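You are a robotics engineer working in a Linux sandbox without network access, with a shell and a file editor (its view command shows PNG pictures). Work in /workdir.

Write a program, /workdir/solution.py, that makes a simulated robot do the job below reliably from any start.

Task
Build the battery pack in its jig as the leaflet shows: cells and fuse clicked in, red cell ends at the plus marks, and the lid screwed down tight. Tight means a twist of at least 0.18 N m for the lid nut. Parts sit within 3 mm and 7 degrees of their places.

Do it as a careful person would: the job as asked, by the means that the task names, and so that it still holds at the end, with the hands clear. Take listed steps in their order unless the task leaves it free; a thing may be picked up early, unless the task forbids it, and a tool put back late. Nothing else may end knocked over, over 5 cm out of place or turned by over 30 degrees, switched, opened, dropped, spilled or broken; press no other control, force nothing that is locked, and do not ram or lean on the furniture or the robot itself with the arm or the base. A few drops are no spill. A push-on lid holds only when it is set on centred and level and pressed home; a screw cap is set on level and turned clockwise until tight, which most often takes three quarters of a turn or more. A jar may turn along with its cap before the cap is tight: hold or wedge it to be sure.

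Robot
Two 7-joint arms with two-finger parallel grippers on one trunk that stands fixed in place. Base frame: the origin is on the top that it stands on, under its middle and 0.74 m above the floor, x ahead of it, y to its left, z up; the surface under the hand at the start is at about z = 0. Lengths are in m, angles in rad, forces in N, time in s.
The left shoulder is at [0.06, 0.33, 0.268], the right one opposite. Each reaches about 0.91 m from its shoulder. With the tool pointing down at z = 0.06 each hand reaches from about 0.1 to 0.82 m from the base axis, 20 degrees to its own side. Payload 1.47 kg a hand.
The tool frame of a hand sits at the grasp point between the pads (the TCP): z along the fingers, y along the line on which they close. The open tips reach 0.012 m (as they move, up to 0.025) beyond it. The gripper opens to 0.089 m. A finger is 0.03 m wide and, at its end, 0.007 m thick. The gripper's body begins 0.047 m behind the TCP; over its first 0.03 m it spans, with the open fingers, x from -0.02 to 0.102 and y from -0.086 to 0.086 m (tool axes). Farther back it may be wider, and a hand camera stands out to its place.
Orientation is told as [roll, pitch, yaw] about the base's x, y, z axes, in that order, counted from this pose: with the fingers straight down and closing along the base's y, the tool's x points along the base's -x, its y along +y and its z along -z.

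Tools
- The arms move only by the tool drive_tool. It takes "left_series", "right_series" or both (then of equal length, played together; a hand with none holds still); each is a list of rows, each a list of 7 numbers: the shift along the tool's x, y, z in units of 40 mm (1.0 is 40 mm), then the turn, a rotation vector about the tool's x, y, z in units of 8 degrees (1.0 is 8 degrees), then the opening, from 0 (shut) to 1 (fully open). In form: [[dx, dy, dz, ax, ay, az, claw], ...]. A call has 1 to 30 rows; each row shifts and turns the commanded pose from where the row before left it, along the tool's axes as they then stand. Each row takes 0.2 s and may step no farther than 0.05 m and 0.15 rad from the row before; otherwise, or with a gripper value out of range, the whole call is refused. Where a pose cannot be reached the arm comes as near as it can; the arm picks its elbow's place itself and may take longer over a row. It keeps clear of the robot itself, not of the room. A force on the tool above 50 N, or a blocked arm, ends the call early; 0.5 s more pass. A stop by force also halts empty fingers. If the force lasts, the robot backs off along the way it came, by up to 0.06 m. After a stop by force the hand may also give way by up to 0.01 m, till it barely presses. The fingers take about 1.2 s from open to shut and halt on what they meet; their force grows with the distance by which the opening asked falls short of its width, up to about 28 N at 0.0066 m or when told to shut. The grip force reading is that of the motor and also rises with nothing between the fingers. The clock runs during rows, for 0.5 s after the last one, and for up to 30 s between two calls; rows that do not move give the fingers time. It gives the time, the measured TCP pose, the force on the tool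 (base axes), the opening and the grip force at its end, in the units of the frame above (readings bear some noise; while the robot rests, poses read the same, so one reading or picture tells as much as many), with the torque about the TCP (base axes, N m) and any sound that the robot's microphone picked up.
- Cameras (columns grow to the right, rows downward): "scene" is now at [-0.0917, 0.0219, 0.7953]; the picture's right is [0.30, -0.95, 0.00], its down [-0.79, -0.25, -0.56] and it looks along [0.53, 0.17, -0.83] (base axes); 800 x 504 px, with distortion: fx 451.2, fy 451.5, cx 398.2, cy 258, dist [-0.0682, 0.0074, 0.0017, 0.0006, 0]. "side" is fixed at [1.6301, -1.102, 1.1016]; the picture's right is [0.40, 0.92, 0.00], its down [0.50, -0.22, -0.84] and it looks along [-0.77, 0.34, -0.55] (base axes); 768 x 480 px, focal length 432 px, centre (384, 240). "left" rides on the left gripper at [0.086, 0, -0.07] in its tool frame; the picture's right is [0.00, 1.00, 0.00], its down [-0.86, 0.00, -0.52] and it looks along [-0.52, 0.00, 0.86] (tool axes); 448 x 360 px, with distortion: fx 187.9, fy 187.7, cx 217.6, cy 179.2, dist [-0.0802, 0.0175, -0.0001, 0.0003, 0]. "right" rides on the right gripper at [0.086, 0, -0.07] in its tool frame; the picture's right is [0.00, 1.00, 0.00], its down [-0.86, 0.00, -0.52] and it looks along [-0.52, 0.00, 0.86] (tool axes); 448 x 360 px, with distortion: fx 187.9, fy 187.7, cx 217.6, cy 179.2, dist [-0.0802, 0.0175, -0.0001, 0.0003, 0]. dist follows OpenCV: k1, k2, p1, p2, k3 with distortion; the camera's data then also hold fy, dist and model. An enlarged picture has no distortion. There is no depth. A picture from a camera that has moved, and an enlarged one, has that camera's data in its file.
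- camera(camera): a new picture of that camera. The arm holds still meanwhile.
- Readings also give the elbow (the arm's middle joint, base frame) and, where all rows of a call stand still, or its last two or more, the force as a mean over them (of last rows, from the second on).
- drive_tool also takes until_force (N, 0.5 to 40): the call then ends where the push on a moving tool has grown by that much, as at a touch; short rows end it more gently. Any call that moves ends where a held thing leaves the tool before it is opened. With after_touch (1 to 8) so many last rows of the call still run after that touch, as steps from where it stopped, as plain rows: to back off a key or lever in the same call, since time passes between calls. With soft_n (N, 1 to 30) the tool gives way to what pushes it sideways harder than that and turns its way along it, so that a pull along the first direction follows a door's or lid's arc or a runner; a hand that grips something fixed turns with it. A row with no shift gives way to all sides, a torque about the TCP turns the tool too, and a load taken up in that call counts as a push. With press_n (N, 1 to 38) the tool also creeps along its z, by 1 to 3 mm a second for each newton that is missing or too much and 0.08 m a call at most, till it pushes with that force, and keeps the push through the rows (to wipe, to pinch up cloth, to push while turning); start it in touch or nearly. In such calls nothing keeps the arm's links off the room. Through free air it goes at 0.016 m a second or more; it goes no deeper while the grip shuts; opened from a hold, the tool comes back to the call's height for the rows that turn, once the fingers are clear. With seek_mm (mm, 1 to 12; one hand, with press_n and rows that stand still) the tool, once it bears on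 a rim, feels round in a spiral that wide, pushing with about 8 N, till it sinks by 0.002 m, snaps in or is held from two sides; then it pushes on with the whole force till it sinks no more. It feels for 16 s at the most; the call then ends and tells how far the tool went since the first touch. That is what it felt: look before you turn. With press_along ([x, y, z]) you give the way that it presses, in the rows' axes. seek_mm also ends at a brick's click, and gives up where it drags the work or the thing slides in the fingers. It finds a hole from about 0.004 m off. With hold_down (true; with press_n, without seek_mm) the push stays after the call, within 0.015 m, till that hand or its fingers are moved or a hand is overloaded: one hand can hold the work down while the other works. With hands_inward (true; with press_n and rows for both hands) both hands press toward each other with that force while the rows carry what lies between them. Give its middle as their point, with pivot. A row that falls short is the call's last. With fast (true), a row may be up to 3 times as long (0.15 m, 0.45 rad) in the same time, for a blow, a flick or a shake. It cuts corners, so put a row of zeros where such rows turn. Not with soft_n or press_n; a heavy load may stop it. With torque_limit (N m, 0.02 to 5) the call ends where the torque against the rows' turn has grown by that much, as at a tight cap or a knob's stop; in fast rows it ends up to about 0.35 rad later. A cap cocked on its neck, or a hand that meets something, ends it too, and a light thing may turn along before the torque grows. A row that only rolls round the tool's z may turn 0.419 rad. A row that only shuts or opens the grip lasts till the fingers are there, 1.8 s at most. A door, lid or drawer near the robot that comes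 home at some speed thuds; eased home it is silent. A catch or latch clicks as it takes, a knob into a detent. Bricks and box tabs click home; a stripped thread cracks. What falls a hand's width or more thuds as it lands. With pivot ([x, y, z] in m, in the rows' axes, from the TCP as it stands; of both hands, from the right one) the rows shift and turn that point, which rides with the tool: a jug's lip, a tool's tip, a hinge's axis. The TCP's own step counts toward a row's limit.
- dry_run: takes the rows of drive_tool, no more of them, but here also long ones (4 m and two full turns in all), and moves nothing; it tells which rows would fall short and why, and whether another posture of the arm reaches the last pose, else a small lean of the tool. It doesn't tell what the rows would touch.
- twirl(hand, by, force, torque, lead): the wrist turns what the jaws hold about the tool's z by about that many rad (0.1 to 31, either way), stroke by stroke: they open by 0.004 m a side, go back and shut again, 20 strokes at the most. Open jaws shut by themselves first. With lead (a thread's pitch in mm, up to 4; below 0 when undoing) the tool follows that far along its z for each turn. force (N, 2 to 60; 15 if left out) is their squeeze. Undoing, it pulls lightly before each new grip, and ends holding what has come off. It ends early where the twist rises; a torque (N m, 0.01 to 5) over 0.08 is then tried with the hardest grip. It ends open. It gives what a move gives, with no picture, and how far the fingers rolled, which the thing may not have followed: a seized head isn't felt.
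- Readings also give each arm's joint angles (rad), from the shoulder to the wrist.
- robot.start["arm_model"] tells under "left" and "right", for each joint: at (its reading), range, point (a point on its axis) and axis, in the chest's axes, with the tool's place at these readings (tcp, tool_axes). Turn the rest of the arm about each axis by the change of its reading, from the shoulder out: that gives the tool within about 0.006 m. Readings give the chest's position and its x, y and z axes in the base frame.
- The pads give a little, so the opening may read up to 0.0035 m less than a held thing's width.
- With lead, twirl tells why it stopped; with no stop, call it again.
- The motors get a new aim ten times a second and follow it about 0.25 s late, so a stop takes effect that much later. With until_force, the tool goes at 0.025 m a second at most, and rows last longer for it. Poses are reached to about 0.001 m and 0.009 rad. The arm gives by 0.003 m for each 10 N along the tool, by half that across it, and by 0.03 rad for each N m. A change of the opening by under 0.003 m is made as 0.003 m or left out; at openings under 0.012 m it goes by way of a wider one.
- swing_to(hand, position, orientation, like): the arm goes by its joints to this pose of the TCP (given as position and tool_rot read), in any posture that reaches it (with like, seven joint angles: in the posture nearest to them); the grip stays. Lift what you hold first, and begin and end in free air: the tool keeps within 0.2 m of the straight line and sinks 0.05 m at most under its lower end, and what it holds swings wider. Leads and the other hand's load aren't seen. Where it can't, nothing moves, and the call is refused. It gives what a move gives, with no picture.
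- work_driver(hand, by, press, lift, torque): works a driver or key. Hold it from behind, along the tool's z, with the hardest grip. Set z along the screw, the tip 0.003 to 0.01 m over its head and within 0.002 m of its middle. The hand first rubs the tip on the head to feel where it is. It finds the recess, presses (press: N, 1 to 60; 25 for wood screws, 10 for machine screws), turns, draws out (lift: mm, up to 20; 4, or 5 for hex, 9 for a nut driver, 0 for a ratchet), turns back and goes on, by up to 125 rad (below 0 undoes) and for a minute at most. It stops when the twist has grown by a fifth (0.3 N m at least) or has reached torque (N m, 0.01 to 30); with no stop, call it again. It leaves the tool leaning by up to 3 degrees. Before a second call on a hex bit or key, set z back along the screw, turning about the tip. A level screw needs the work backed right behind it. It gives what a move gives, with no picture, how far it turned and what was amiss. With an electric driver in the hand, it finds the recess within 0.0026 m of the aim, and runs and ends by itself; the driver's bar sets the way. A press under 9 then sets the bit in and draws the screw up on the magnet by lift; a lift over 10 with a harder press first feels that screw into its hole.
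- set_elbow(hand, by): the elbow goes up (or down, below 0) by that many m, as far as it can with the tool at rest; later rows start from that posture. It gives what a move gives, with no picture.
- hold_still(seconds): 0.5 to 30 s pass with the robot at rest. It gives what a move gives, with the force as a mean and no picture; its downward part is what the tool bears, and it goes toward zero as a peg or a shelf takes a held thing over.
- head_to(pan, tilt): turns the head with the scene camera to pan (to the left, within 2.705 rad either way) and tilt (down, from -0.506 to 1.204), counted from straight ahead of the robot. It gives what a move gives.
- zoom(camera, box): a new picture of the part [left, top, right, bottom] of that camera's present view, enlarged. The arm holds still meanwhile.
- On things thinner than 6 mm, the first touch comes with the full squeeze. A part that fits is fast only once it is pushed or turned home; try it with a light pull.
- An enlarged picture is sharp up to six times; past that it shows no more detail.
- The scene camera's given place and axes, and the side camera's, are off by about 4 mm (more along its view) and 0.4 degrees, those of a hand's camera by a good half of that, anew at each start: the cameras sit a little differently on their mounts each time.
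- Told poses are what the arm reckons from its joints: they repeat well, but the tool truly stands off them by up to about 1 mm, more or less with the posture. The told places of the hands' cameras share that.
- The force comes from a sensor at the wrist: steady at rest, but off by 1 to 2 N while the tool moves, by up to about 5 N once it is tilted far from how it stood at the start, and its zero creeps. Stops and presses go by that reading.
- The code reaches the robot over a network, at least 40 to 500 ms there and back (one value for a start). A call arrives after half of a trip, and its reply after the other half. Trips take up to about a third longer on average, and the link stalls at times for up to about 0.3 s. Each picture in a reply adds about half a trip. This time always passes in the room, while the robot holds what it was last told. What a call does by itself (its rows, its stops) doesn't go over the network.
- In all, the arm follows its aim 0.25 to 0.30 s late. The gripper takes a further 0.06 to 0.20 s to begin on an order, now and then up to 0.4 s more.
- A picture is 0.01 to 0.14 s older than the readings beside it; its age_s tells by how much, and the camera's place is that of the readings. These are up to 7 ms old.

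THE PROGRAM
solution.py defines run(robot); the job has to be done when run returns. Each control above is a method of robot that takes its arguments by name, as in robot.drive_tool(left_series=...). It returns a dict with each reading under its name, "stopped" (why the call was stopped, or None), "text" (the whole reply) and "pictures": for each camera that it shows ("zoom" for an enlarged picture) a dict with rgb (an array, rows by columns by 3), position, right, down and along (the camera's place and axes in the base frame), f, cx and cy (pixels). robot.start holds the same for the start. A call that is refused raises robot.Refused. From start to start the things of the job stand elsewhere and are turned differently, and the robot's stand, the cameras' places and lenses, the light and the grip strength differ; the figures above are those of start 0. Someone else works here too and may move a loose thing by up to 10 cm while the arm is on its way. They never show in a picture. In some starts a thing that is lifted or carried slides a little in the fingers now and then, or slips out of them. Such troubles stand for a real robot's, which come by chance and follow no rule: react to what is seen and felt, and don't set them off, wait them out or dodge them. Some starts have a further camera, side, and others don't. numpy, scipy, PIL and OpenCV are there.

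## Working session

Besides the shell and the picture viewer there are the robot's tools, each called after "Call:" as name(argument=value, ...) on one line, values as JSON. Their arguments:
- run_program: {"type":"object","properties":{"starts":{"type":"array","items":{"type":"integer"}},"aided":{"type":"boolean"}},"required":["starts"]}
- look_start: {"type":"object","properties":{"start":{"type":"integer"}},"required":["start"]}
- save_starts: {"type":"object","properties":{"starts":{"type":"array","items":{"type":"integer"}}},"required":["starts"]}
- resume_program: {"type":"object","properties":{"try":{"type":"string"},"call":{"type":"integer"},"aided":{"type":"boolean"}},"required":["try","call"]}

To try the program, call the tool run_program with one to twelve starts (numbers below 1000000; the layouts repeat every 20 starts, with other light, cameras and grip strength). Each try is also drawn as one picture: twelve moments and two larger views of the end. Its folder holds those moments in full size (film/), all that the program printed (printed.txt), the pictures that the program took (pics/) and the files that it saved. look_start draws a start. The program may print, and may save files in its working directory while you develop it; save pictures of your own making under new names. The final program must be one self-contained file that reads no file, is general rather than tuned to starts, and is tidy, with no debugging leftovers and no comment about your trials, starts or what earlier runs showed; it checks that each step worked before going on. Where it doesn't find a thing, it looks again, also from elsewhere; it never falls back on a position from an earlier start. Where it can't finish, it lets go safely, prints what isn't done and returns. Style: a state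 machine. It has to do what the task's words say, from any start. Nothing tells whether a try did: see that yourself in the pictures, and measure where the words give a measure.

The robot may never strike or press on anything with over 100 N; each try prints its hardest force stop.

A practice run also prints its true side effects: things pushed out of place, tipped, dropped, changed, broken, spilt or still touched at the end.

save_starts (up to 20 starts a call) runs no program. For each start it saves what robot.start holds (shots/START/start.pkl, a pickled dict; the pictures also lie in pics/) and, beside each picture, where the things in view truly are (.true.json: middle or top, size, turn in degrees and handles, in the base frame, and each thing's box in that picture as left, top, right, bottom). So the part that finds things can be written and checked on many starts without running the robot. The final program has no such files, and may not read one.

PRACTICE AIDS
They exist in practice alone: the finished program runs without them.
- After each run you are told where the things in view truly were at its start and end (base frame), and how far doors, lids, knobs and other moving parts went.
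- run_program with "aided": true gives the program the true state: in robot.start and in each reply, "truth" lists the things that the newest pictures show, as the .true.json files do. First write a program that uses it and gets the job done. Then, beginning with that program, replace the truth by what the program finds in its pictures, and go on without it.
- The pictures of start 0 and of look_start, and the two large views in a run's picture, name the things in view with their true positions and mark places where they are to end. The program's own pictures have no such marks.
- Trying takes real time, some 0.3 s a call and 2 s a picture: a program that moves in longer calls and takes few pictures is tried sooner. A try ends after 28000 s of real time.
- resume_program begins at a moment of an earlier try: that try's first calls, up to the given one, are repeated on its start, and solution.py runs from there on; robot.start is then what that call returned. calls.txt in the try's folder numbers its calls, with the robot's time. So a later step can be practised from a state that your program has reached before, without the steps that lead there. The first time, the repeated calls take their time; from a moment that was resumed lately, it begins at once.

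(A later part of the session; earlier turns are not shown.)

View /workdir/tmp/m.png

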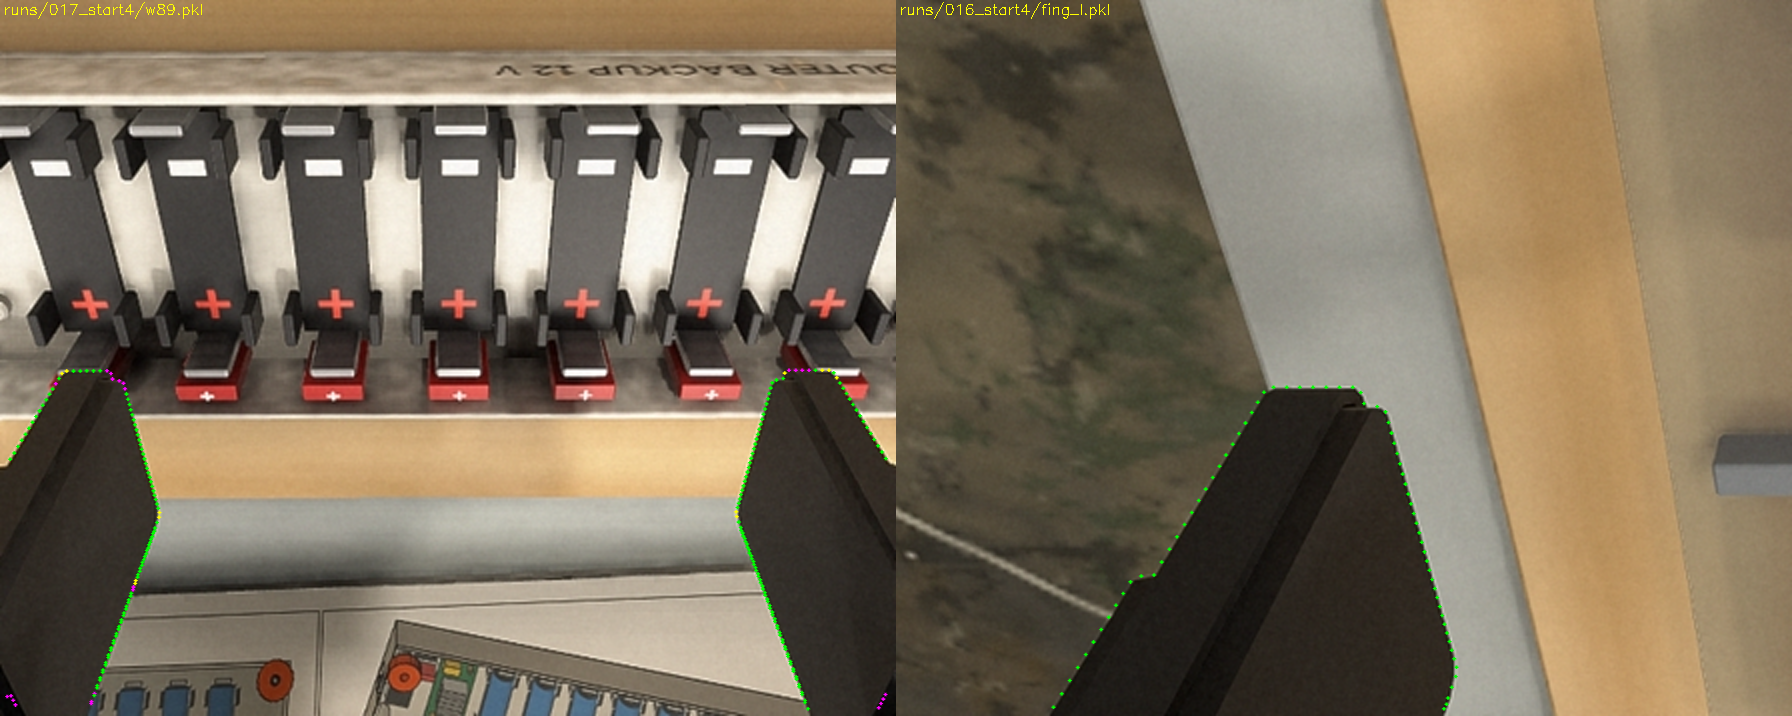

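```bash
cd /workdir && ls && cat src/a_geom.py src/b_models.py src/c_view.py
```

```text
__pycache__
collect.py
dev.py
geo.py
lab.py
mech.py
mech2.py
mont.py
pics
runs
shots
solution.py
src
start0
t1.py
t2.py
t3.py
t4.py
tmp
import itertools

import cv2
import numpy as np
from scipy.ndimage import gaussian_filter1d
from scipy.optimize import least_squares
from scipy.spatial.transform import Rotation

PI = np.pi
UP = np.array([0.0, 0.0, 1.0])


# ------------------------------------------------------------------ poses

def frame(at=(0, 0, 0), turn=(0, 0, 0)):
    """A pose from a place and a rotation vector or matrix."""
    pose = np.eye(4)
    pose[:3, :3] = turn if np.ndim(turn) == 2 else Rotation.from_rotvec(turn).as_matrix()
    pose[:3, 3] = at
    return pose


def inverse(pose):
    return np.linalg.inv(pose)


def moved(pose, points):
    return np.asarray(points) @ pose[:3, :3].T + pose[:3, 3]


def turn_of(pose):
    return Rotation.from_matrix(pose[:3, :3]).as_rotvec()


def twist_of(pose):
    return np.r_[pose[:3, 3], turn_of(pose)]


def nudged(pose, twist):
    """The pose shifted along and turned about its own axes."""
    return pose @ frame(twist[:3], twist[3:])


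def shifted(pose, by):
    """The pose shifted along the base's axes."""
    return frame(by) @ pose


def heading(pose):
    return np.arctan2(pose[1, 0], pose[0, 0])


def wrapped(angle):
    return (angle + PI) % (2 * PI) - PI


def unit(vectors):
    return vectors / (np.linalg.norm(vectors, axis=-1, keepdims=True) + 1e-12)


def dot(a, b):
    return (a * b).sum(-1)


# ------------------------------------------------------------------ shapes

WOOD, GREY, BLACK, BLUE, RED, GREEN, YELLOW, ORANGE, HAND = range(9)
PAINT = np.array([(200, 160, 105), (165, 165, 160), (40, 40, 40), (45, 110, 190), (190, 35, 30),
                  (25, 90, 50), (210, 170, 30), (230, 95, 30), (35, 35, 35)], float)


class Solid:
    """A convex prism of one colour: an anticlockwise outline drawn out from low to high."""

    def __init__(self, colour, outline, low, high, place=np.eye(4), smooth=False):
        flat = np.c_[outline, np.zeros(len(outline))]
        bottom, top = moved(place, flat + low * UP), moved(place, flat + high * UP)
        axis = place[:3, 2]
        sides = unit(np.cross(np.roll(top, -1, 0) - top, axis))
        self.colour = colour
        self.corners = np.r_[bottom, top]
        self.normals = np.r_[sides, [axis, -axis]]
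        self.offsets = dot(self.normals, np.r_[top, [top[0], bottom[0]]])
        self.edges = []
        for k, side in enumerate(sides):
            after = (k + 1) % len(sides)
            self.edges += [(top[k], top[after], side, axis, False),
                           (bottom[k], bottom[after], side, -axis, False),
                           (bottom[k], top[k], side, sides[k - 1], smooth)]


def box(colour, x, y, z):
    """A box; each extent is a pair of bounds, or a size about zero."""
    x, y, z = (sorted(e) if np.ndim(e) else (-e / 2, e / 2) for e in (x, y, z))
    return Solid(colour, [(x[0], y[0]), (x[1], y[0]), (x[1], y[1]), (x[0], y[1])], *z)


def rod(colour, radius, low, high, at=(0, 0, 0), along='z', sides=24):
    angles = np.linspace(0, 2 * PI, sides, endpoint=False)
    reach = 2 * radius / (1 + np.cos(PI / sides))
    place = frame(at, (0, PI / 2 if along == 'x' else 0, 0))
    return Solid(colour, reach * np.c_[np.cos(angles), np.sin(angles)], low, high, place, True)


class Shape:
    """Solids that belong together, with points spaced along their edges."""

    def __init__(self, solids, spacing=1.5):
        self.solids = solids
        self.corners = np.concatenate([solid.corners for solid in solids])
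        rows = []
        for solid in solids:
            for start, end, one, other, smooth in solid.edges:
                count = int(np.ceil(np.linalg.norm(end - start) / spacing))
                rows += [np.r_[start + (end - start) * (k + 0.5) / count, unit(end - start),
                               one, other, smooth] for k in range(count)]
        rows = np.array(rows)
        self.points, self.tangents, self.one_face, self.other_face = np.hsplit(rows[:, :12], 4)
        self.smooth = rows[:, 12] > 0


def cast(scene, eye, rays):
    """How far along the rays the first of the (shape, pose) pairs is met, and its colour."""
    depth, colour = np.full(len(rays), np.inf), np.full(len(rays), WOOD)
    for shape, pose in scene:
        origin, ways = moved(inverse(pose), eye), rays @ pose[:3, :3]
        aims = unit(ways)
        for solid in shape.solids:
            middle = solid.corners.mean(0)
            size = dot(solid.corners[0] - middle, solid.corners[0] - middle) + 1
            span = middle - origin
            near = np.flatnonzero(dot(span, span) - (aims @ span) ** 2 < size)
            rate = ways[near] @ solid.normals.T + 1e-12
            steps = (solid.offsets - solid.normals @ origin) / rate
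            enter = np.where(rate < 0, steps, -np.inf).max(1)
            leave = np.where(rate > 0, steps, np.inf).min(1)
            hit = (enter > 0) & (enter < leave) & (enter < depth[near])
            depth[near[hit]], colour[near[hit]] = enter[hit], solid.colour
    return depth, colour


# ------------------------------------------------------------------ the kit

BAYS = [138 - 33 * k for k in range(8)]
STUDS = [(-176, 34), (176, -34), (176, 34), (-176, -34)]


def case_solids(d):
    solids = [box(GREY, 372, 92, (0, d['floor'])), box(GREY, (d['wx'], 186), 92, (0, d['wtop']))]
    for side in (-1, 1):
        solids += [box(GREY, 372, (side * d['wy'], side * d['woy']), (0, d['wtop'])),
                   box(GREY, (-186, -d['wx']), (side * 11, side * 46), (0, d['wtop']))]
    for x in BAYS:
        def about(size):
            return x - size / 2, x + size / 2
        solids += [box(BLACK, about(d['sw']), d['sl'], (4, d['stop'])),
                   box(GREY, about(d['mw']), (d['my0'], d['my1']), (5, d['mz'])),
                   box(RED, about(d['pl']), (d['py'] - d['pw']/2, d['py'] + d['pw']/2), (5, d['mz'])),
                   box(RED, about(d['pw']), (d['py'] - d['pl']/2, d['py'] + d['pl']/2), (5, d['mz'])),
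                   box(RED, about(d['bw']), (d['by0'], d['by1']), (4, d['btop']))]
        for side in (-1, 1):
            solids.append(box(GREY, about(d['cw']), (side * d['cy0'], side * d['cy1']), (4, d['ctop'])))
            solids += [box(BLACK, (x + k * d['kx0'], x + k * d['kx1']), (side * d['ky0'], side * d['ky1']), (4, d['ktop'])) for k in (-1, 1)]
    for x, y in STUDS:
        solids += [rod(GREY, 7, 4, 26.5, (x, y, 0), sides=12), rod(GREY, 3, 26, 36.4, (x, y, 0), sides=8)]
    solids += [rod(YELLOW, 2, 8, 15, (x, y, 0), sides=12) for x, y in ((-119, 24), (-137, -24))]
    solids.append(box(BLACK, (d['hx0'], d['hx1']), (d['hy0'], d['hy1']), (4, d['htop'])))
    return solids
CD=dict(floor=4.5,wx=183,wy=43,woy=46,wtop=26.5,sw=19.4,sl=66.2,stop=5.5,mw=8.9,my0=16.45,my1=20.75,mz=6.6,pl=9.5,pw=2.2,py=-22.6,
 bw=15.6,by0=-42,by1=-36.5,btop=23,cw=14,cy0=33.6,cy1=35.5,ctop=22,kx0=9.7,kx1=12.5,ky0=20,ky1=30,ktop=15.4,hx0=-167.75,hx1=-146.25,hy0=18.1,hy1=25.5,htop=11.1)
CASE = Shape(case_solids(CD), 3)


def fingertip(gap):
    """How far the fingertips reach beyond the TCP."""
    return np.interp(gap, (0, 5, 26, 50, 70, 89), (24.5, 25, 25, 23, 19, 12.6))


def hand_shape(gap):
    tip, inner = fingertip(gap), gap / 2
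    solids = [box(HAND, (-20, 45), 120, (-65, -47))]
    for side in (-1, 1):
        solids += [box(HAND, 34, (side * (inner - 0.6), side * (inner + 8)), (tip - 60, tip + 0.6)),
                   box(HAND, 20, (side * inner, side * (inner + 15)), (tip - 60, tip - 6)),
                   box(HAND, 34, (side * (inner + 3), side * (inner + 35)), (tip - 70, tip - 33))]
    return Shape(solids, 200)


# ------------------------------------------------------------------ seeing

TINT = np.array([(0.3, 0.3, 0.3), (0.71, 0.0, -0.71), (0.41, -0.82, 0.41)]).T


def tint(rgb):
    """Colours as brightness and two hues, so that a shadow changes little but the first."""
    return np.log(rgb + 8.0) @ TINT


class View:
    """A hand camera's picture without distortion, and where it was taken."""

    def __init__(self, picture, tool, gap, mount, balance=1.0):
        self.pose = tool @ mount
        self.rgb = (picture['rgb'] * balance).astype(np.float32)
        self.focal = picture['f']
        self.centre = np.array([picture['cx'], picture['cy']])
        self.size = np.array(self.rgb.shape[1::-1])
        self.tool = tool
        self.hand = (hand_shape(gap), tool)

    @property
    def eye(self):
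        return self.pose[:3, 3]

    def project(self, points):
        """Pixels and depths of points in the base frame."""
        seen = moved(inverse(self.pose), points)
        depth = np.maximum(seen[..., 2], 1.0)
        return self.centre + self.focal * seen[..., :2] / depth[..., None], depth

    def rays(self, pixels):
        return np.c_[(pixels - self.centre) / self.focal, np.ones(len(pixels))] @ self.pose[:3, :3].T

    def on_level(self, pixels, height):
        rays = self.rays(pixels)
        return self.eye + rays * ((height - self.eye[2]) / np.minimum(rays[:, 2:], -1e-3))

    def shows(self, pixels, margin=3):
        return ((pixels > margin) & (pixels < self.size - 1 - margin)).all(-1)

    def colours(self, pixels):
        x, y = pixels.astype(np.float32).transpose(2, 0, 1)
        return cv2.remap(self.rgb, x, y, cv2.INTER_LINEAR, borderMode=cv2.BORDER_REPLICATE)


class Outline:
    """The points on a shape's edges where a view should show one colour meeting another."""

    def __init__(self, shape, pose, view, scenery):
        self.view = view
        sight = moved(inverse(pose), view.eye) - shape.points
        one, other = dot(shape.one_face, sight) > 0, dot(shape.other_face, sight) > 0
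        keep = np.where(shape.smooth, one ^ other, one | other)
        keep &= view.shows(view.project(moved(pose, shape.points))[0])
        self.points, self.tangents = shape.points[keep], shape.tangents[keep]
        pixels, depth, normals = self.drawn(pose)
        beside = 0.3 * view.focal / depth[:, None] * normals
        met, colours = cast([(shape, pose), view.hand] + scenery, view.eye,
                            view.rays(np.r_[pixels, pixels + beside, pixels - beside]))
        _, ahead, behind = colours.reshape(3, -1)
        keep = (met[:len(depth)] > depth - 0.3) & (ahead != behind) & (ahead != HAND) & (behind != HAND)
        self.points, self.tangents = self.points[keep], self.tangents[keep]
        self.contrast = unit(tint(PAINT[ahead[keep]]) - tint(PAINT[behind[keep]]))

    def drawn(self, pose):
        pixels, depth = self.view.project(moved(pose, self.points))
        along = unit(self.view.project(moved(pose, self.points + 0.1 * self.tangents))[0] - pixels)
        return pixels, depth, np.c_[-along[:, 1], along[:, 0]]

    def search(self, pose, reach):
        """Look across each edge, up to reach mm, for the expected change of colour."""
        pixels, depth, self.normals = self.drawn(pose)
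        scale = self.view.focal / depth
        spacing = 0.5
        half = int((reach * np.median(scale) + 4) / spacing)
        steps = np.arange(-half, half + 1) * spacing
        lines = pixels[:, None] + steps[:, None] * self.normals[:, None]
        along = self.normals[:, None, ::-1] * (1.5, -1.5)
        rgb = sum(self.view.colours(lines + k * along) for k in (-1, 0, 1)) / 3
        slope = np.linalg.norm(gaussian_filter1d(rgb, 2, axis=1, order=1), axis=2) / spacing
        change = gaussian_filter1d(tint(rgb), 3, axis=1, order=1)
        strength = slope * np.maximum(dot(unit(change), self.contrast[:, None]), 0) ** 2
        nearness = 1 / (1 + (steps / (reach * scale[:, None] + 1)) ** 2)
        peak = (slope >= np.roll(slope, 1, 1)) & (slope > np.roll(slope, -1, 1)) & (abs(steps) < steps[-4])
        best = np.clip((peak * strength * nearness).argmax(1), 1, len(steps) - 2)
        rows = np.arange(len(best))
        before, top, after = (slope[rows, best + k] for k in (-1, 0, 1))
        fine = np.clip(0.5 * (before - after) / (before - 2 * top + after - 1e-6), -1, 1)
        self.found = pixels + (steps[best] + fine * spacing)[:, None] * self.normals
        self.trust = np.clip((strength[rows, best] - 2) / 6, 0, 1) * peak[rows, best]

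    def misses(self, pose):
        """How many mm the edges lie off the found ones, and how a twist of the pose changes that."""
        points = moved(pose, self.points)
        pixels, depth = self.view.project(points)
        slant = dot(self.normals, pixels - self.view.centre) / self.view.focal
        push = np.c_[self.normals, -slant] @ self.view.pose[:3, :3].T @ pose[:3, :3]
        miss = dot(self.normals, pixels - self.found) * depth / self.view.focal
        return miss, np.c_[push, np.cross(self.points, push)]


def fit(shape, pose, views, scenery, doubt, reaches=(3, 1.5, 0.7, 0.4)):
    """Bring a shape's edges onto those in the views.

    doubt holds how far the given pose may be off, along and about its own axes.
    Returns the pose and the share of the edges that were found where they belong.
    """
    start, hold = pose, np.diag(1 / np.square(doubt))
    for reach in reaches:
        outlines = [Outline(shape, pose, view, scenery) for view in views]
        outlines = [outline for outline in outlines if len(outline.points) > 5]
        if not outlines:
            return pose, 0.0
        for outline in outlines:
            outline.search(pose, reach)
        trust = np.concatenate([outline.trust for outline in outlines])
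        for width in reach * np.array([0.8, 0.5, 0.35, 0.3]):
            miss, slopes = map(np.concatenate, zip(*(outline.misses(pose) for outline in outlines)))
            weight = trust / (1 + (miss / width) ** 2) ** 2 * min(1, 40 / len(miss)) / (0.2 * reach) ** 2
            pose = nudged(pose, -np.linalg.solve(
                slopes.T @ (weight[:, None] * slopes) + hold,
                slopes.T @ (weight * miss) + hold @ twist_of(inverse(start) @ pose)))
    return pose, np.mean((abs(miss) < max(0.35, reaches[-1] / 2)) & (trust > 0.1))
```

```bash
cd /workdir && cat lab.py && cat mech2.py && cat collect.py && cat dev.py
```

```text
import glob,pickle,os,sys,time
for f in sorted(glob.glob('/workdir/src/[a-c]*.py')): exec(compile(open(f).read(),f,'exec'))
np.set_printoptions(precision=2,suppress=True,linewidth=200)
def tool_of(st):
    return frame(1000*np.array(st['left_position']),Rotation.from_euler('xyz',st['left_tool_rot']).as_matrix()@np.diag([-1.,1,-1]))
NOM=frame((86,0,-70),(-.4262,-.4262,1.5288))
def lv(f,mount=np.eye(4),balance=1.0):
    p=pickle.load(open(f,'rb')); st=p['state'] if 'left_position' in p['state'] else p['before']
    if p.get('dist') is not None:
        K=np.array([[p['f'],0,p['cx']],[0,p['fy'],p['cy']],[0,0,1]]); K2=K.copy(); K2[1,1]=p['f']
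        p['rgb']=cv2.undistort(p['rgb'],K,p['dist'],None,K2)
    v=View(p,tool_of(st),st['left_width']*1000,NOM@mount,balance); v.told=v.tool@NOM; v.name=f; v.gap=st['left_width']*1000; return v
def overlay(v,items,scenery=[],sc=2,reach=0.5):
    im=cv2.resize(np.clip(v.rgb,0,255).astype(np.uint8),None,fx=sc,fy=sc,interpolation=cv2.INTER_CUBIC)
    for shape,pose in items:
        o=Outline(shape,pose,v,scenery)
        if len(o.points)<2: continue
        o.search(pose,reach); m,_=o.misses(pose); px=o.drawn(pose)[0]
        for u,mm,t in zip((px+0.5)*sc-0.5,m,o.trust):
            cv2.circle(im,(int(round(u[0]*4)),int(round(u[1]*4))),5,(0,255,0) if abs(mm)<0.2 and t>0.1 else (255,255,0) if abs(mm)<0.35 and t>0.1 else (255,0,255),-1,cv2.LINE_AA,2)
    cv2.putText(im,v.name[-32:].replace('/out',''),(3,14),0,0.5,(255,255,0),1)
    return im
def sheet(ims,cols,f='/workdir/tmp/m.png'):
    H=max(i.shape[0] for i in ims);W=max(i.shape[1] for i in ims); M=np.zeros((-(-len(ims)//cols)*H,cols*W,3),np.uint8)
    for k,i in enumerate(ims): M[k//cols*H:k//cols*H+i.shape[0],k%cols*W:k%cols*W+i.shape[1]]=i
    cv2.imwrite(f,M[:,:,::-1])
C0=frame((477.3,150.3,8.3))
from scipy.spatial import cKDTree
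def handeye(views,poses,case):
    probes=[]
    for v,p in zip(views,poses):
        mid=moved(inverse(p),v.on_level(v.size[None]/2,case[2,3]+15))[0]
        pts=np.array([mid[0],0,15])+np.array([(x,y,0) for x in(-25,25) for y in(-25,25)])
        probes.append((v.told,pts,moved(inverse(v.pose)@p,pts)))
    def res(x):
        m=frame(x[:3],x[3:6]); c=nudged(case,x[6:])
        return np.r_[np.concatenate([(moved(t@m,s)-moved(c,p)).ravel() for t,p,s in probes])/0.6,x[:6]/([2.5]*3+[0.004]*3),x[9:11]/0.001]
    r=least_squares(res,np.zeros(12),x_scale=([1]*3+[.01]*3)*2)
    return frame(r.x[:3],r.x[3:6]),nudged(case,r.x[6:]),np.sqrt(np.mean(r.fun[:-8]**2))*0.6
def points_for(solids,base_solids,spacing):
    rows=[]
    for s,b in zip(solids,base_solids):
        for e,eb in zip(s.edges,b.edges):
            n=int(np.ceil(np.linalg.norm(eb[1]-eb[0])/spacing))
            rows.append(e[0]+(e[1]-e[0])*((np.arange(n)+.5)/n)[:,None])
    return np.concatenate(rows)
def tune(make,d,free,items,spacing,reaches=(1,0.7,0.5,0.4),prior=1.0):
    """items: list of [views,pose,scenery,doubt]; returns dims"""
    d=dict(d); d0=np.array([d[k] for k in free]); starts=[it[1] for it in items]
    for reach in reaches:
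        base=make(d); shape=Shape(base,spacing); tree=cKDTree(shape.points)
        D=np.stack([(points_for(make({**d,k:d[k]+0.01}),base,spacing)-shape.points)/0.01 for k in free],-1)
        blocks=[]
        for it in items:
            os_=[o for o in (Outline(shape,it[1],v,it[2]) for v in it[0]) if len(o.points)>5]
            if not os_: blocks.append((np.zeros(1),np.zeros((1,6)),np.zeros((1,len(free))),np.zeros(1))); continue
            for o in os_: o.search(it[1],reach)
            m,J=map(np.concatenate,zip(*(o.misses(it[1]) for o in os_))); idx=tree.query(np.concatenate([o.points for o in os_]))[1]
            blocks.append((m,J,np.einsum('ni,nik->nk',J[:,:3],D[idx]),np.concatenate([o.trust for o in os_])))
        dx=np.zeros(len(free)); dp=[np.zeros(6) for _ in items]
        for width in reach*np.array([.8,.5,.35,.3,.3]):
            H=np.eye(len(free))/prior**2; g=H@(np.array([d[k] for k in free])-d0); keep=[]
            for (m,J,K,t),it,s0,q in zip(blocks,items,starts,dp):
                w=t/(1+((m+J@q+K@dx)/width)**2)**2*min(1,200/len(m))/0.1**2; hold=np.diag(1/np.square(it[3]))
                A=np.linalg.inv(J.T@(w[:,None]*J)+hold); B=J.T@(w[:,None]*K); b=J.T@(w*m)+hold@twist_of(inverse(s0)@it[1])
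                H+=K.T@(w[:,None]*K)-B.T@A@B; g+=K.T@(w*m)-B.T@A@b; keep.append((A,B,b))
            dx=-np.linalg.solve(H,g); dp=[-A@(b+B@dx) for A,B,b in keep]
        for k,x in zip(free,dx): d[k]+=x
        for it,q in zip(items,dp): it[1]=nudged(it[1],q)
    sd=np.sqrt(np.diag(np.linalg.inv(H)))
    print(' '.join(f'{k}={d[k]:.2f}'+('?' if s>0.15 else '') for k,s in zip(free,sd)),'| med',np.median(np.concatenate([abs(b[0]) for b in blocks])).round(3))
    return d
def calib(run,shape=None):
    shape=shape or CASE
    vs=[lv(f) for f in sorted(glob.glob(run+'/out/k?.pkl'))]
    ps=[fit(shape,C0,[v],[],(5,5,5,.02,.02,.02),(4,3,1.5,.7,.4)) for v in vs]
    m,c,e=handeye(vs,[p for p,s in ps],C0)
    return m,c,e,[round(float(s),2) for p,s in ps]
K3=np.array([1,1,1,1e3,1e3,1e3])
import sys,os,time
sys.path.insert(0,'/workdir')
from dev import *
L='left'; pi=np.pi
C=np.array([0.4773,0.1503,0.0083]); TIP=0.025
def V(*a): return np.array(a)*1e-3
class A(Dev):
    def __init__(s,r):
        super().__init__(r); s.sync()
    def sync(s): s.ap,s.aR=s.pose(L)
    def tip(s): p,R=s.pose(L); return p+R[:,2]*TIP
    def sw(s,P,yaw,tilt=0):
        R=ori(yaw,tilt); s.swing(L,np.array(P)-R[:,2]*TIP,yaw,tilt); s.ap,s.aR=np.array(P)-R[:,2]*TIP,R
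    def mv(s,P,R=None,w=None,step=0.04,**kw):
        if R is None: R=s.aR
        p=np.array(P)-R[:,2]*TIP
        rv=Rot.from_matrix(s.aR.T@R).as_rotvec()
        n=int(max(1,np.ceil(np.linalg.norm(p-s.ap)/step-1e-6),np.ceil(np.linalg.norm(rv)/0.13)))
        if w is not None: s.claw[L]=w/0.0889
        out=[];Rc=s.aR
        for i in range(n):
            out.append([float(x) for x in [*(Rc.T@((p-s.ap)/n)/0.04),*(rv/n/np.radians(8)),s.claw[L]]])
            Rc=Rc@Rot.from_rotvec(rv/n).as_matrix()
        s.ap,s.aR=p,R
        for i in range(0,n,30):
            s.last=s.r.drive_tool(left_series=out[i:i+30],**kw)
            if s.last['stopped']: s.sync(); break
    def atip(s): return s.ap+s.aR[:,2]*TIP
    def by(s,v,**kw): s.mv(s.atip()+v,**kw)
    def settle(s,P,tol=0.0003,n=6):
        for i in range(n):
            e=P-s.tip(); e[2]=0
            if np.linalg.norm(e)<tol: break
            s.by(e*0.6)
        return i
    def b(s,tag,P):
        l=s.last
        print(tag,np.round((s.tip()-P)*1000,1),'aim',np.round((s.atip()-P)*1000,1),'F',l['left_force'],'T',l['left_torque'],'w',l['left_width'],l['left_grasp_force'],(l['stopped'] or '')[:90],[x[:250] for x in l['text'].split('\n') if not x.startswith(('left','right','chest','clock','head','stopped'))] or '')
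    def pick(s,P,R,w,name):
        s.mv(P+V(0,0,60),R,w); s.mv(P+V(0,0,12)); s.settle(P); s.mv(P,step=0.004); s.b(name+' at',P)
        s.grip(L,0); e=s.tip()-P; s.b('  shut',P)
        s.by(V(0,0,15),step=0.004); s.by(V(0,0,55),step=0.02)
        return e
    def put(s,P,R,name,above,fmax=12,dz=0.002):
        s.mv(P+V(0,0,60),R); s.mv(P+V(0,0,above+4)); s.mv(P+V(0,0,above)); n=s.settle(P); s.b(name+f' over {n}',P)
        for i in range(20):
            e=(P-s.tip())*0.4; e[2]=-dz
            if s.last['left_force'][2]>3: e[:2]=0
            s.by(e,step=0.001); s.b('  dn',P)
            if s.last['left_force'][2]>fmax or 'heard' in s.last['text']: break
    def release(s,P,dw,name):
        s.by(V(0,0,max(0,s.last['left_force'][2]-2)*0.3))
        s.grip(L,s.last['left_width']+dw); s.b('  open',P); s.by(V(0,0,20),step=0.005); s.by(V(0,0,40),step=0.02)
        s.zoom_at(P,0.05,name+'_c')
from mech2 import *
def said(d): return ' '.join(x for x in d.last['text'].split('\n') if x.startswith(('heard','stopped')))
class B(A):
    def mv(s,*a,**k):
        super().mv(*a,**k); t=said(s)
        if t and 'snap' not in t and 'push on' not in t: print('  !!',s.last['clock'],np.round(s.tip()*1000),s.last['left_width'],t[:200])
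    def zm(s,name,z=2.5,v=165):
        hw=224/z; hh=180/z; return s.zoom(L,[218-hw,v-hh,218+hw,v+hh],name)
    def take(s,P,R,w,name,up):
        s.mv(P+V(0,0,70),R,w); s.mv(P+V(0,0,up+22)); s.zm(name+'_0hov')
        s.mv(P+V(0,0,up+3)); s.settle(P); s.mv(P,step=0.004)
        s.grip(L,0); e=s.tip()-P; w0=s.last['left_width']
        s.by(V(0,0,15),step=0.004); s.by(V(0,0,55),step=0.02); s.zm(name+'_1held',2.5,190)
        print(name,'e',np.round(e*1000,1),'w',w0,s.last['left_width'],end=' | ')
        return e
    def insert(s,P,R,name,above,free,fmax,dw,offs,snap):
        s.mv(P+V(0,0,65),R); s.mv(P+V(0,0,above+4)); s.mv(P+V(0,0,above)); s.settle(P)
        s.zm(name+'_2wide',1.3,140); s.zm(name+'_3near',2.5,190); print('w',s.last['left_width'],end=' ')
        for o in offs:
            Q=P+o; s.mv(Q+V(0,0,above)); s.settle(Q)
            s.by(V(0,0,free)-[0,0,s.tip()[2]-P[2]],step=0.001,until_force=2.5)
            if not s.last['stopped']: break
            print('blocked@%.1f'%((s.tip()-P)[2]*1000),s.last['left_force'],end=' '); s.zm(name+'_blk%d'%s.n,2.5,190); s.n+=1; s.by(V(0,0,5))
        log=[]
        for i in range(16):
            s.by(V(0,0,-2),step=0.001); log.append('%.1f:%.0f'%((s.tip()-P)[2]*1000,s.last['left_force'][2]))
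            if 'heard' in s.last['text']: log.append(said(s)); break
            if s.last['left_force'][2]>fmax: break
        print(' '.join(log),np.round((s.tip()-P)*1000,1))
        s.by(V(0,0,max(0,s.last['left_force'][2]-2)*0.3))
        if dw:
            s.grip(L,s.last['left_width']+dw); s.by(V(0,0,20),step=0.005); s.by(V(0,0,20),step=0.02); s.zm(name+'_4done',2,150); s.by(V(0,0,25))
def collect(robot):
    d=B(robot)
    d.swing('right',[0.40,-0.30,0.42],pi)
    def look(c,yaw,tilt,sw=False):
        R=ori(yaw,tilt); P=np.array(c)-R@[0.086,0,-0.07]+R[:,2]*TIP
        d.sw(P,yaw,tilt) if sw else d.mv(P,R)
    for i,x in enumerate((0.66,0.47,0.28)):
        look([x,0.21,0.32],-pi/2,-0.3,i==0); d.cam(L,f's{i}_f'); d.zm(f's{i}_z',1.7,110)
    for i,(c,yaw,tilt) in enumerate([([0.44,0.19,0.17],-pi/2,-0.1),([0.56,0.19,0.17],-pi/2,-0.1),([0.58,0.15,0.17],-pi,-0.1),([0.5,0.11,0.17],-1.5*pi,-0.1),([0.45,0.15,0.17],-pi,-0.1)]):
        look(c,yaw,tilt); d.zm(f'k{i}',1.6,135)
    d.mv(V(480,290,110),ori(-pi)); d.cam(L,'fing_f'); d.zoom(L,[90,170,190,250],'fing_l'); d.zoom(L,[250,170,350,250],'fing_r')
    Y=[V(0,y,0) for y in(0,-1,1,-2,2)]
    for k,sg in enumerate('+--+-++-'):
        e=d.take(V(747.3,75.3+37*k,17.3-6),ori(-pi,-0.15),0.025,f'cell{k}',15)
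        e=V(0,1,0)*e[0]*1000*(1 if sg=='+' else -1)
        d.insert(C+V(138-33*k,0,14.7-6)+e,ori(-pi/2 if sg=='+' else -1.5*pi,-0.15),f'cell{k}',22,10,30,0.0032,Y,1)
        d.mv(V(620,200,110),ori(-pi,-0.15))
    R=ori(-pi); XY=[V(*v,0) for v in((0,0),(0,-.8),(0,.8),(.8,0),(-.8,0))]
    d.mv(V(300,150,110),R); d.sw([0.25,0.15,0.10],-pi)
    e=d.take(V(232.2,105.3,8.3+22.2-7),R,0.030,'board',7)
    d.insert(C+V(-128,-0.3,23.4-7)+e*[1,0,1],R,'board',13,3,5,0.004,XY,0)
    e=d.take(V(167.3+4.5,105.3,8.3+21.4-7),R,0.014,'fuse',7)
    d.insert(C+V(-157+4.5,21.8-0.5,25.5-7)+e*[1,0,1],R,'fuse',14,8.7,32,0.004,XY,1)
    e=d.take(V(217.1+9,185.2,8.3+21.2-6),R,0.026,'mod',6)
    d.insert(C+V(-171+9,-0.3,25.7-6)+e*[1,0,1],R,'mod',11,3.5,5,0.0035,XY,0)
    d.mv(V(400,250,120))
    e=d.take(V(487.3,300.3,46-12),R,0.030,'lid',12)
    d.insert(C+V(0,0,56.5-12)+e*[1,0,1],R,'lid',16,3,5,0.012,XY,0)
    for k,(n,t,st) in enumerate([((242.3,265.3),0,(-176,34)),((242.3,330.3),0,(176,-34)),((180.3,265.3),0.2,(176,34)),((180.3,330.3),0.2,(-176,-34))]):
        d.mv(V(330,250,120),ori(-pi,t)); d.sw([0.30,0.27,0.11],-pi,t)
        e=d.take(V(*n,8.3+15-9),ori(-pi,t),0.040,f'nut{k}',9)
        d.by(V(0,0,20)); P=C+V(*st,29.5+6)+e*[1,0,1]
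        d.insert(P,ori(-pi,t),f'nut{k}',13,6,3,0,XY,0)
        if t:
            d.grip(L,0.04); d.by(V(0,0,25)); d.zm(f'nut{k}_set'); d.mv(d.atip(),R); d.mv(C+V(*st,29.5+10),step=0.005)
        t0=d.last['clock']
        for i in range(2):
            d.last=robot.twirl(hand=L,by=31.0,force=20,torque=0.3,lead=1.0)
            print('   twirl',round(d.last['clock']-t0),np.round((d.tip()-P)*1000,1),d.last['left_tool_rot'],d.last['text'].split('rolled')[-1].replace('\n',' ')[:120])
            if d.last['stopped']: break
        d.sync(); d.by(V(0,0,35),w=0.04); d.zm(f'nut{k}_4done',2,150); d.by(V(0,0,45)); d.sw(d.tip(),-pi)
    look([0.47,0.21,0.32],-pi/2,-0.3,True); d.cam(L,'end_f')
import numpy as np, cv2, os, pickle
from scipy.spatial.transform import Rotation as Rot
R0=np.diag([-1.,1,-1])
def rmat(rpy): return Rot.from_euler('xyz',rpy).as_matrix()@R0
def rpy(R): return Rot.from_matrix(R@R0.T).as_euler('xyz')
class Dev:
    def __init__(s,robot):
        s.r=robot; s.last=robot.start; s.claw={h:min(1,robot.start[h+'_width']/0.0889) for h in('left','right')}; s.n=0
    def pose(s,h): return np.array(s.last[h+'_position']),rmat(s.last[h+'_tool_rot'])
    def rows(s,h,p,R,claw=None,step=0.04,astep=0.13):
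        p0,Ra=s.pose(h); p=np.array(p,float)
        rv=Rot.from_matrix(Ra.T@R).as_rotvec()
        n=int(max(1,np.ceil(np.linalg.norm(p-p0)/step),np.ceil(np.linalg.norm(rv)/astep)))
        if claw is not None: s.claw[h]=claw
        out=[];Rc=Ra
        for i in range(n):
            d=Rc.T@((p-p0)/n)
            out.append([*(d/0.04),*(rv/n/np.radians(8)),s.claw[h]])
            Rc=Rc@Rot.from_rotvec(rv/n).as_matrix()
        return [[float(x) for x in r] for r in out]
    def go(s,h,p,R=None,claw=None,step=0.04,astep=0.13,**kw):
        if R is None: R=s.pose(h)[1]
        elif np.ndim(R)==1: R=rmat(R)
        rows=s.rows(h,p,R,claw,step,astep)
        for i in range(0,len(rows),30):
            s.last=s.r.drive_tool(**{h+'_series':rows[i:i+30]},**kw)
            if s.last['stopped']: print('STOPPED',s.last['stopped']); break
        return s.last
    def grip(s,h,w,n=1):
        s.claw[h]=float(np.clip(w/0.0889,0,1))
        s.last=s.r.drive_tool(**{h+'_series':[[0,0,0,0,0,0,s.claw[h]]]*n}); return s.last
    def show(s,tag,h='left'):
        l=s.last
        print(tag,'t',l['clock'],'p',l[h+'_position'],'rot',l[h+'_tool_rot'],'F',l[h+'_force'],'T',l[h+'_torque'],'w',l[h+'_width'],'g',l[h+'_grasp_force'],'stop',l['stopped'],[x for x in l['text'].split('\n') if not x.startswith(('left_','right_','chest','clock','head'))])
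    def save(s,name,pic):
        os.makedirs('out',exist_ok=True)
        cv2.imwrite(f'out/{name}.png',pic['rgb'][:,:,::-1])
        pickle.dump(dict(pic,state={k:v for k,v in s.last.items() if k!='pictures'}),open(f'out/{name}.pkl','wb'))
    def cam(s,c,name):
        r=s.r.camera(camera=c); s.save(name,r['pictures'][c]); return r['pictures'][c]
    def zoom(s,c,box,name):
        r=s.r.zoom(camera=c,box=[int(b) for b in box]); s.save(name,r['pictures']['zoom']); return r['pictures']['zoom']
def project(pic,P):
    P=np.atleast_2d(P)-pic['position']
    x=P@pic['right']/(P@pic['along']); y=P@pic['down']/(P@pic['along'])
    if pic.get('dist') is not None:
        k1,k2,p1,p2,k3=pic['dist']; r2=x*x+y*y; g=1+k1*r2+k2*r2*r2+k3*r2**3
        x,y=x*g+2*p1*x*y+p2*(r2+2*x*x), y*g+p1*(r2+2*y*y)+2*p2*x*y
    return np.c_[pic['cx']+pic['f']*x,pic['cy']+pic.get('fy',pic['f'])*y]
def zoom_at(d,P,half,name,h='left'):
    p,R=d.pose(h); c0=d.r.start['pictures'][h]
    p0=np.array(d.r.start[h+'_position']);Ra=rmat(d.r.start[h+'_tool_rot'])
    pic=dict(c0); pic['position']=p+R@Ra.T@(c0['position']-p0)
    for k in('right','down','along'): pic[k]=R@Ra.T@c0[k]
    u,v=project(pic,P)[0]; dist=np.linalg.norm(np.array(P)-pic['position'])
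    hw=max(37,half/dist*188); hh=hw*360/448
    u=np.clip(u,hw,448-hw); v=np.clip(v,hh,360-hh)
    return d.zoom(h,[u-hw,v-hh,u+hw,v+hh],name)
Dev.zoom_at=zoom_at
def ori(yaw,tilt=0):
    # tilt>0 : camera looks more toward the horizon
    return Rot.from_euler('z',yaw).as_matrix()@Rot.from_euler('y',-tilt).as_matrix()@R0
def cam_to(d,c,yaw,tilt=0,h='left'):
    R=ori(yaw,tilt); return d.go(h,np.array(c)-R@[0.086,0,-0.07],R)
Dev.cam_to=cam_to
def down(d,dist,step=0.001,h='left',**kw):
    p,R=d.pose(h); n=int(np.ceil(abs(dist)/step))
    return d.go(h,p-[0,0,dist],R,step=abs(dist)/n*1.0001,**kw)
Dev.down=down
def fine(d,p,R,h='left',n=2):
    for i in range(n): d.go(h,p,R)
Dev.fine=fine
def show(s,tag,h='left'):
    l=s.last
    print(tag,'t',l['clock'],'p',l[h+'_position'],'r',l[h+'_tool_rot'],'F',l[h+'_force'],'T',l[h+'_torque'],'w',l[h+'_width'],'g',l[h+'_grasp_force'],l['stopped'] or '',[x for x in l['text'].split('\n') if not x.startswith(('left','right','chest','clock','head','stopped'))] or '')
Dev.show=show
from scipy.optimize import least_squares
def fk(robot,h,q):
    m=robot.start['arm_model'][h]; R=np.eye(3); t=np.zeros(3)
    for a,p,q0,qi in zip(m['axis'],m['point'],m['at'],q):
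        a=np.array(a);r=Rot.from_rotvec(a/np.linalg.norm(a)*(qi-q0)).as_matrix()
        t=t+R@(p-r@p); R=R@r
    return R@m['tcp']+t+robot.start['chest position'], R@np.array(m['tool_axes']).T
def ik(robot,h,p,yaw,tilt=0,q3=0):
    s=1 if h=='right' else -1
    az=np.arctan2(p[1]+s*0.33,p[0]-0.06); R=ori(yaw,tilt)
    q7=(s*(az-yaw)+2*np.pi)%(2*np.pi)-np.pi
    def res(x):
        q=np.insert(x,2,q3); P,Q=fk(robot,h,q)
        return np.r_[P-p,0.2*Rot.from_matrix(Q.T@R).as_rotvec()]
    r=least_squares(res,[s*az,0.2,1.2,0,1.0,q7])
    return [float(x) for x in np.insert(r.x,2,q3)],np.linalg.norm(r.fun)
def swing(d,h,p,yaw,tilt=0,q3=0):
    q,e=ik(d.r,h,np.array(p),yaw,tilt,q3)
    try:
        d.last=d.r.swing_to(hand=h,position=list(map(float,p)),orientation=[float(x) for x in rpy(ori(yaw,tilt))],like=q)
        pass
    except d.r.Refused as ex: print('REFUSED',h,p,np.round(q,2),ex)
Dev.swing=swing
def dry(d,h,p,yaw,tilt=0,claw=0.4):
    p0,Ra=d.pose(h); R=ori(yaw,tilt)
    y0=d.last[h+'_tool_rot'][2]; dy=(yaw-y0+np.pi)%(2*np.pi)-np.pi
    r1=Rot.from_matrix(Ra.T@R).as_rotvec()
    rows=[[*(Ra.T@(np.array([p[0],p[1],0.12])-p0)/0.04),*(r1/np.radians(8)),claw],[*(R.T@[0,0,(p[2]-0.12)/0.04]),0,0,0,claw]]
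    r=d.r.dry_run(**{h+'_series':[[float(x) for x in r] for r in rows]}); t=r['text']
    for a,b in(('hand would fall short','short'),('(1 is at the shoulder)',''),('no clear posture reaches the last pose from here','NO'),('it does with the tool turned by','tilt'),('rad about the base axes',''),('the arm would meet the','meet')): t=t.replace(a,b)
    print('DRY',h,p,round(yaw,2),tilt,t[:200].replace('\n',' / '))
Dev.dry=dry
```

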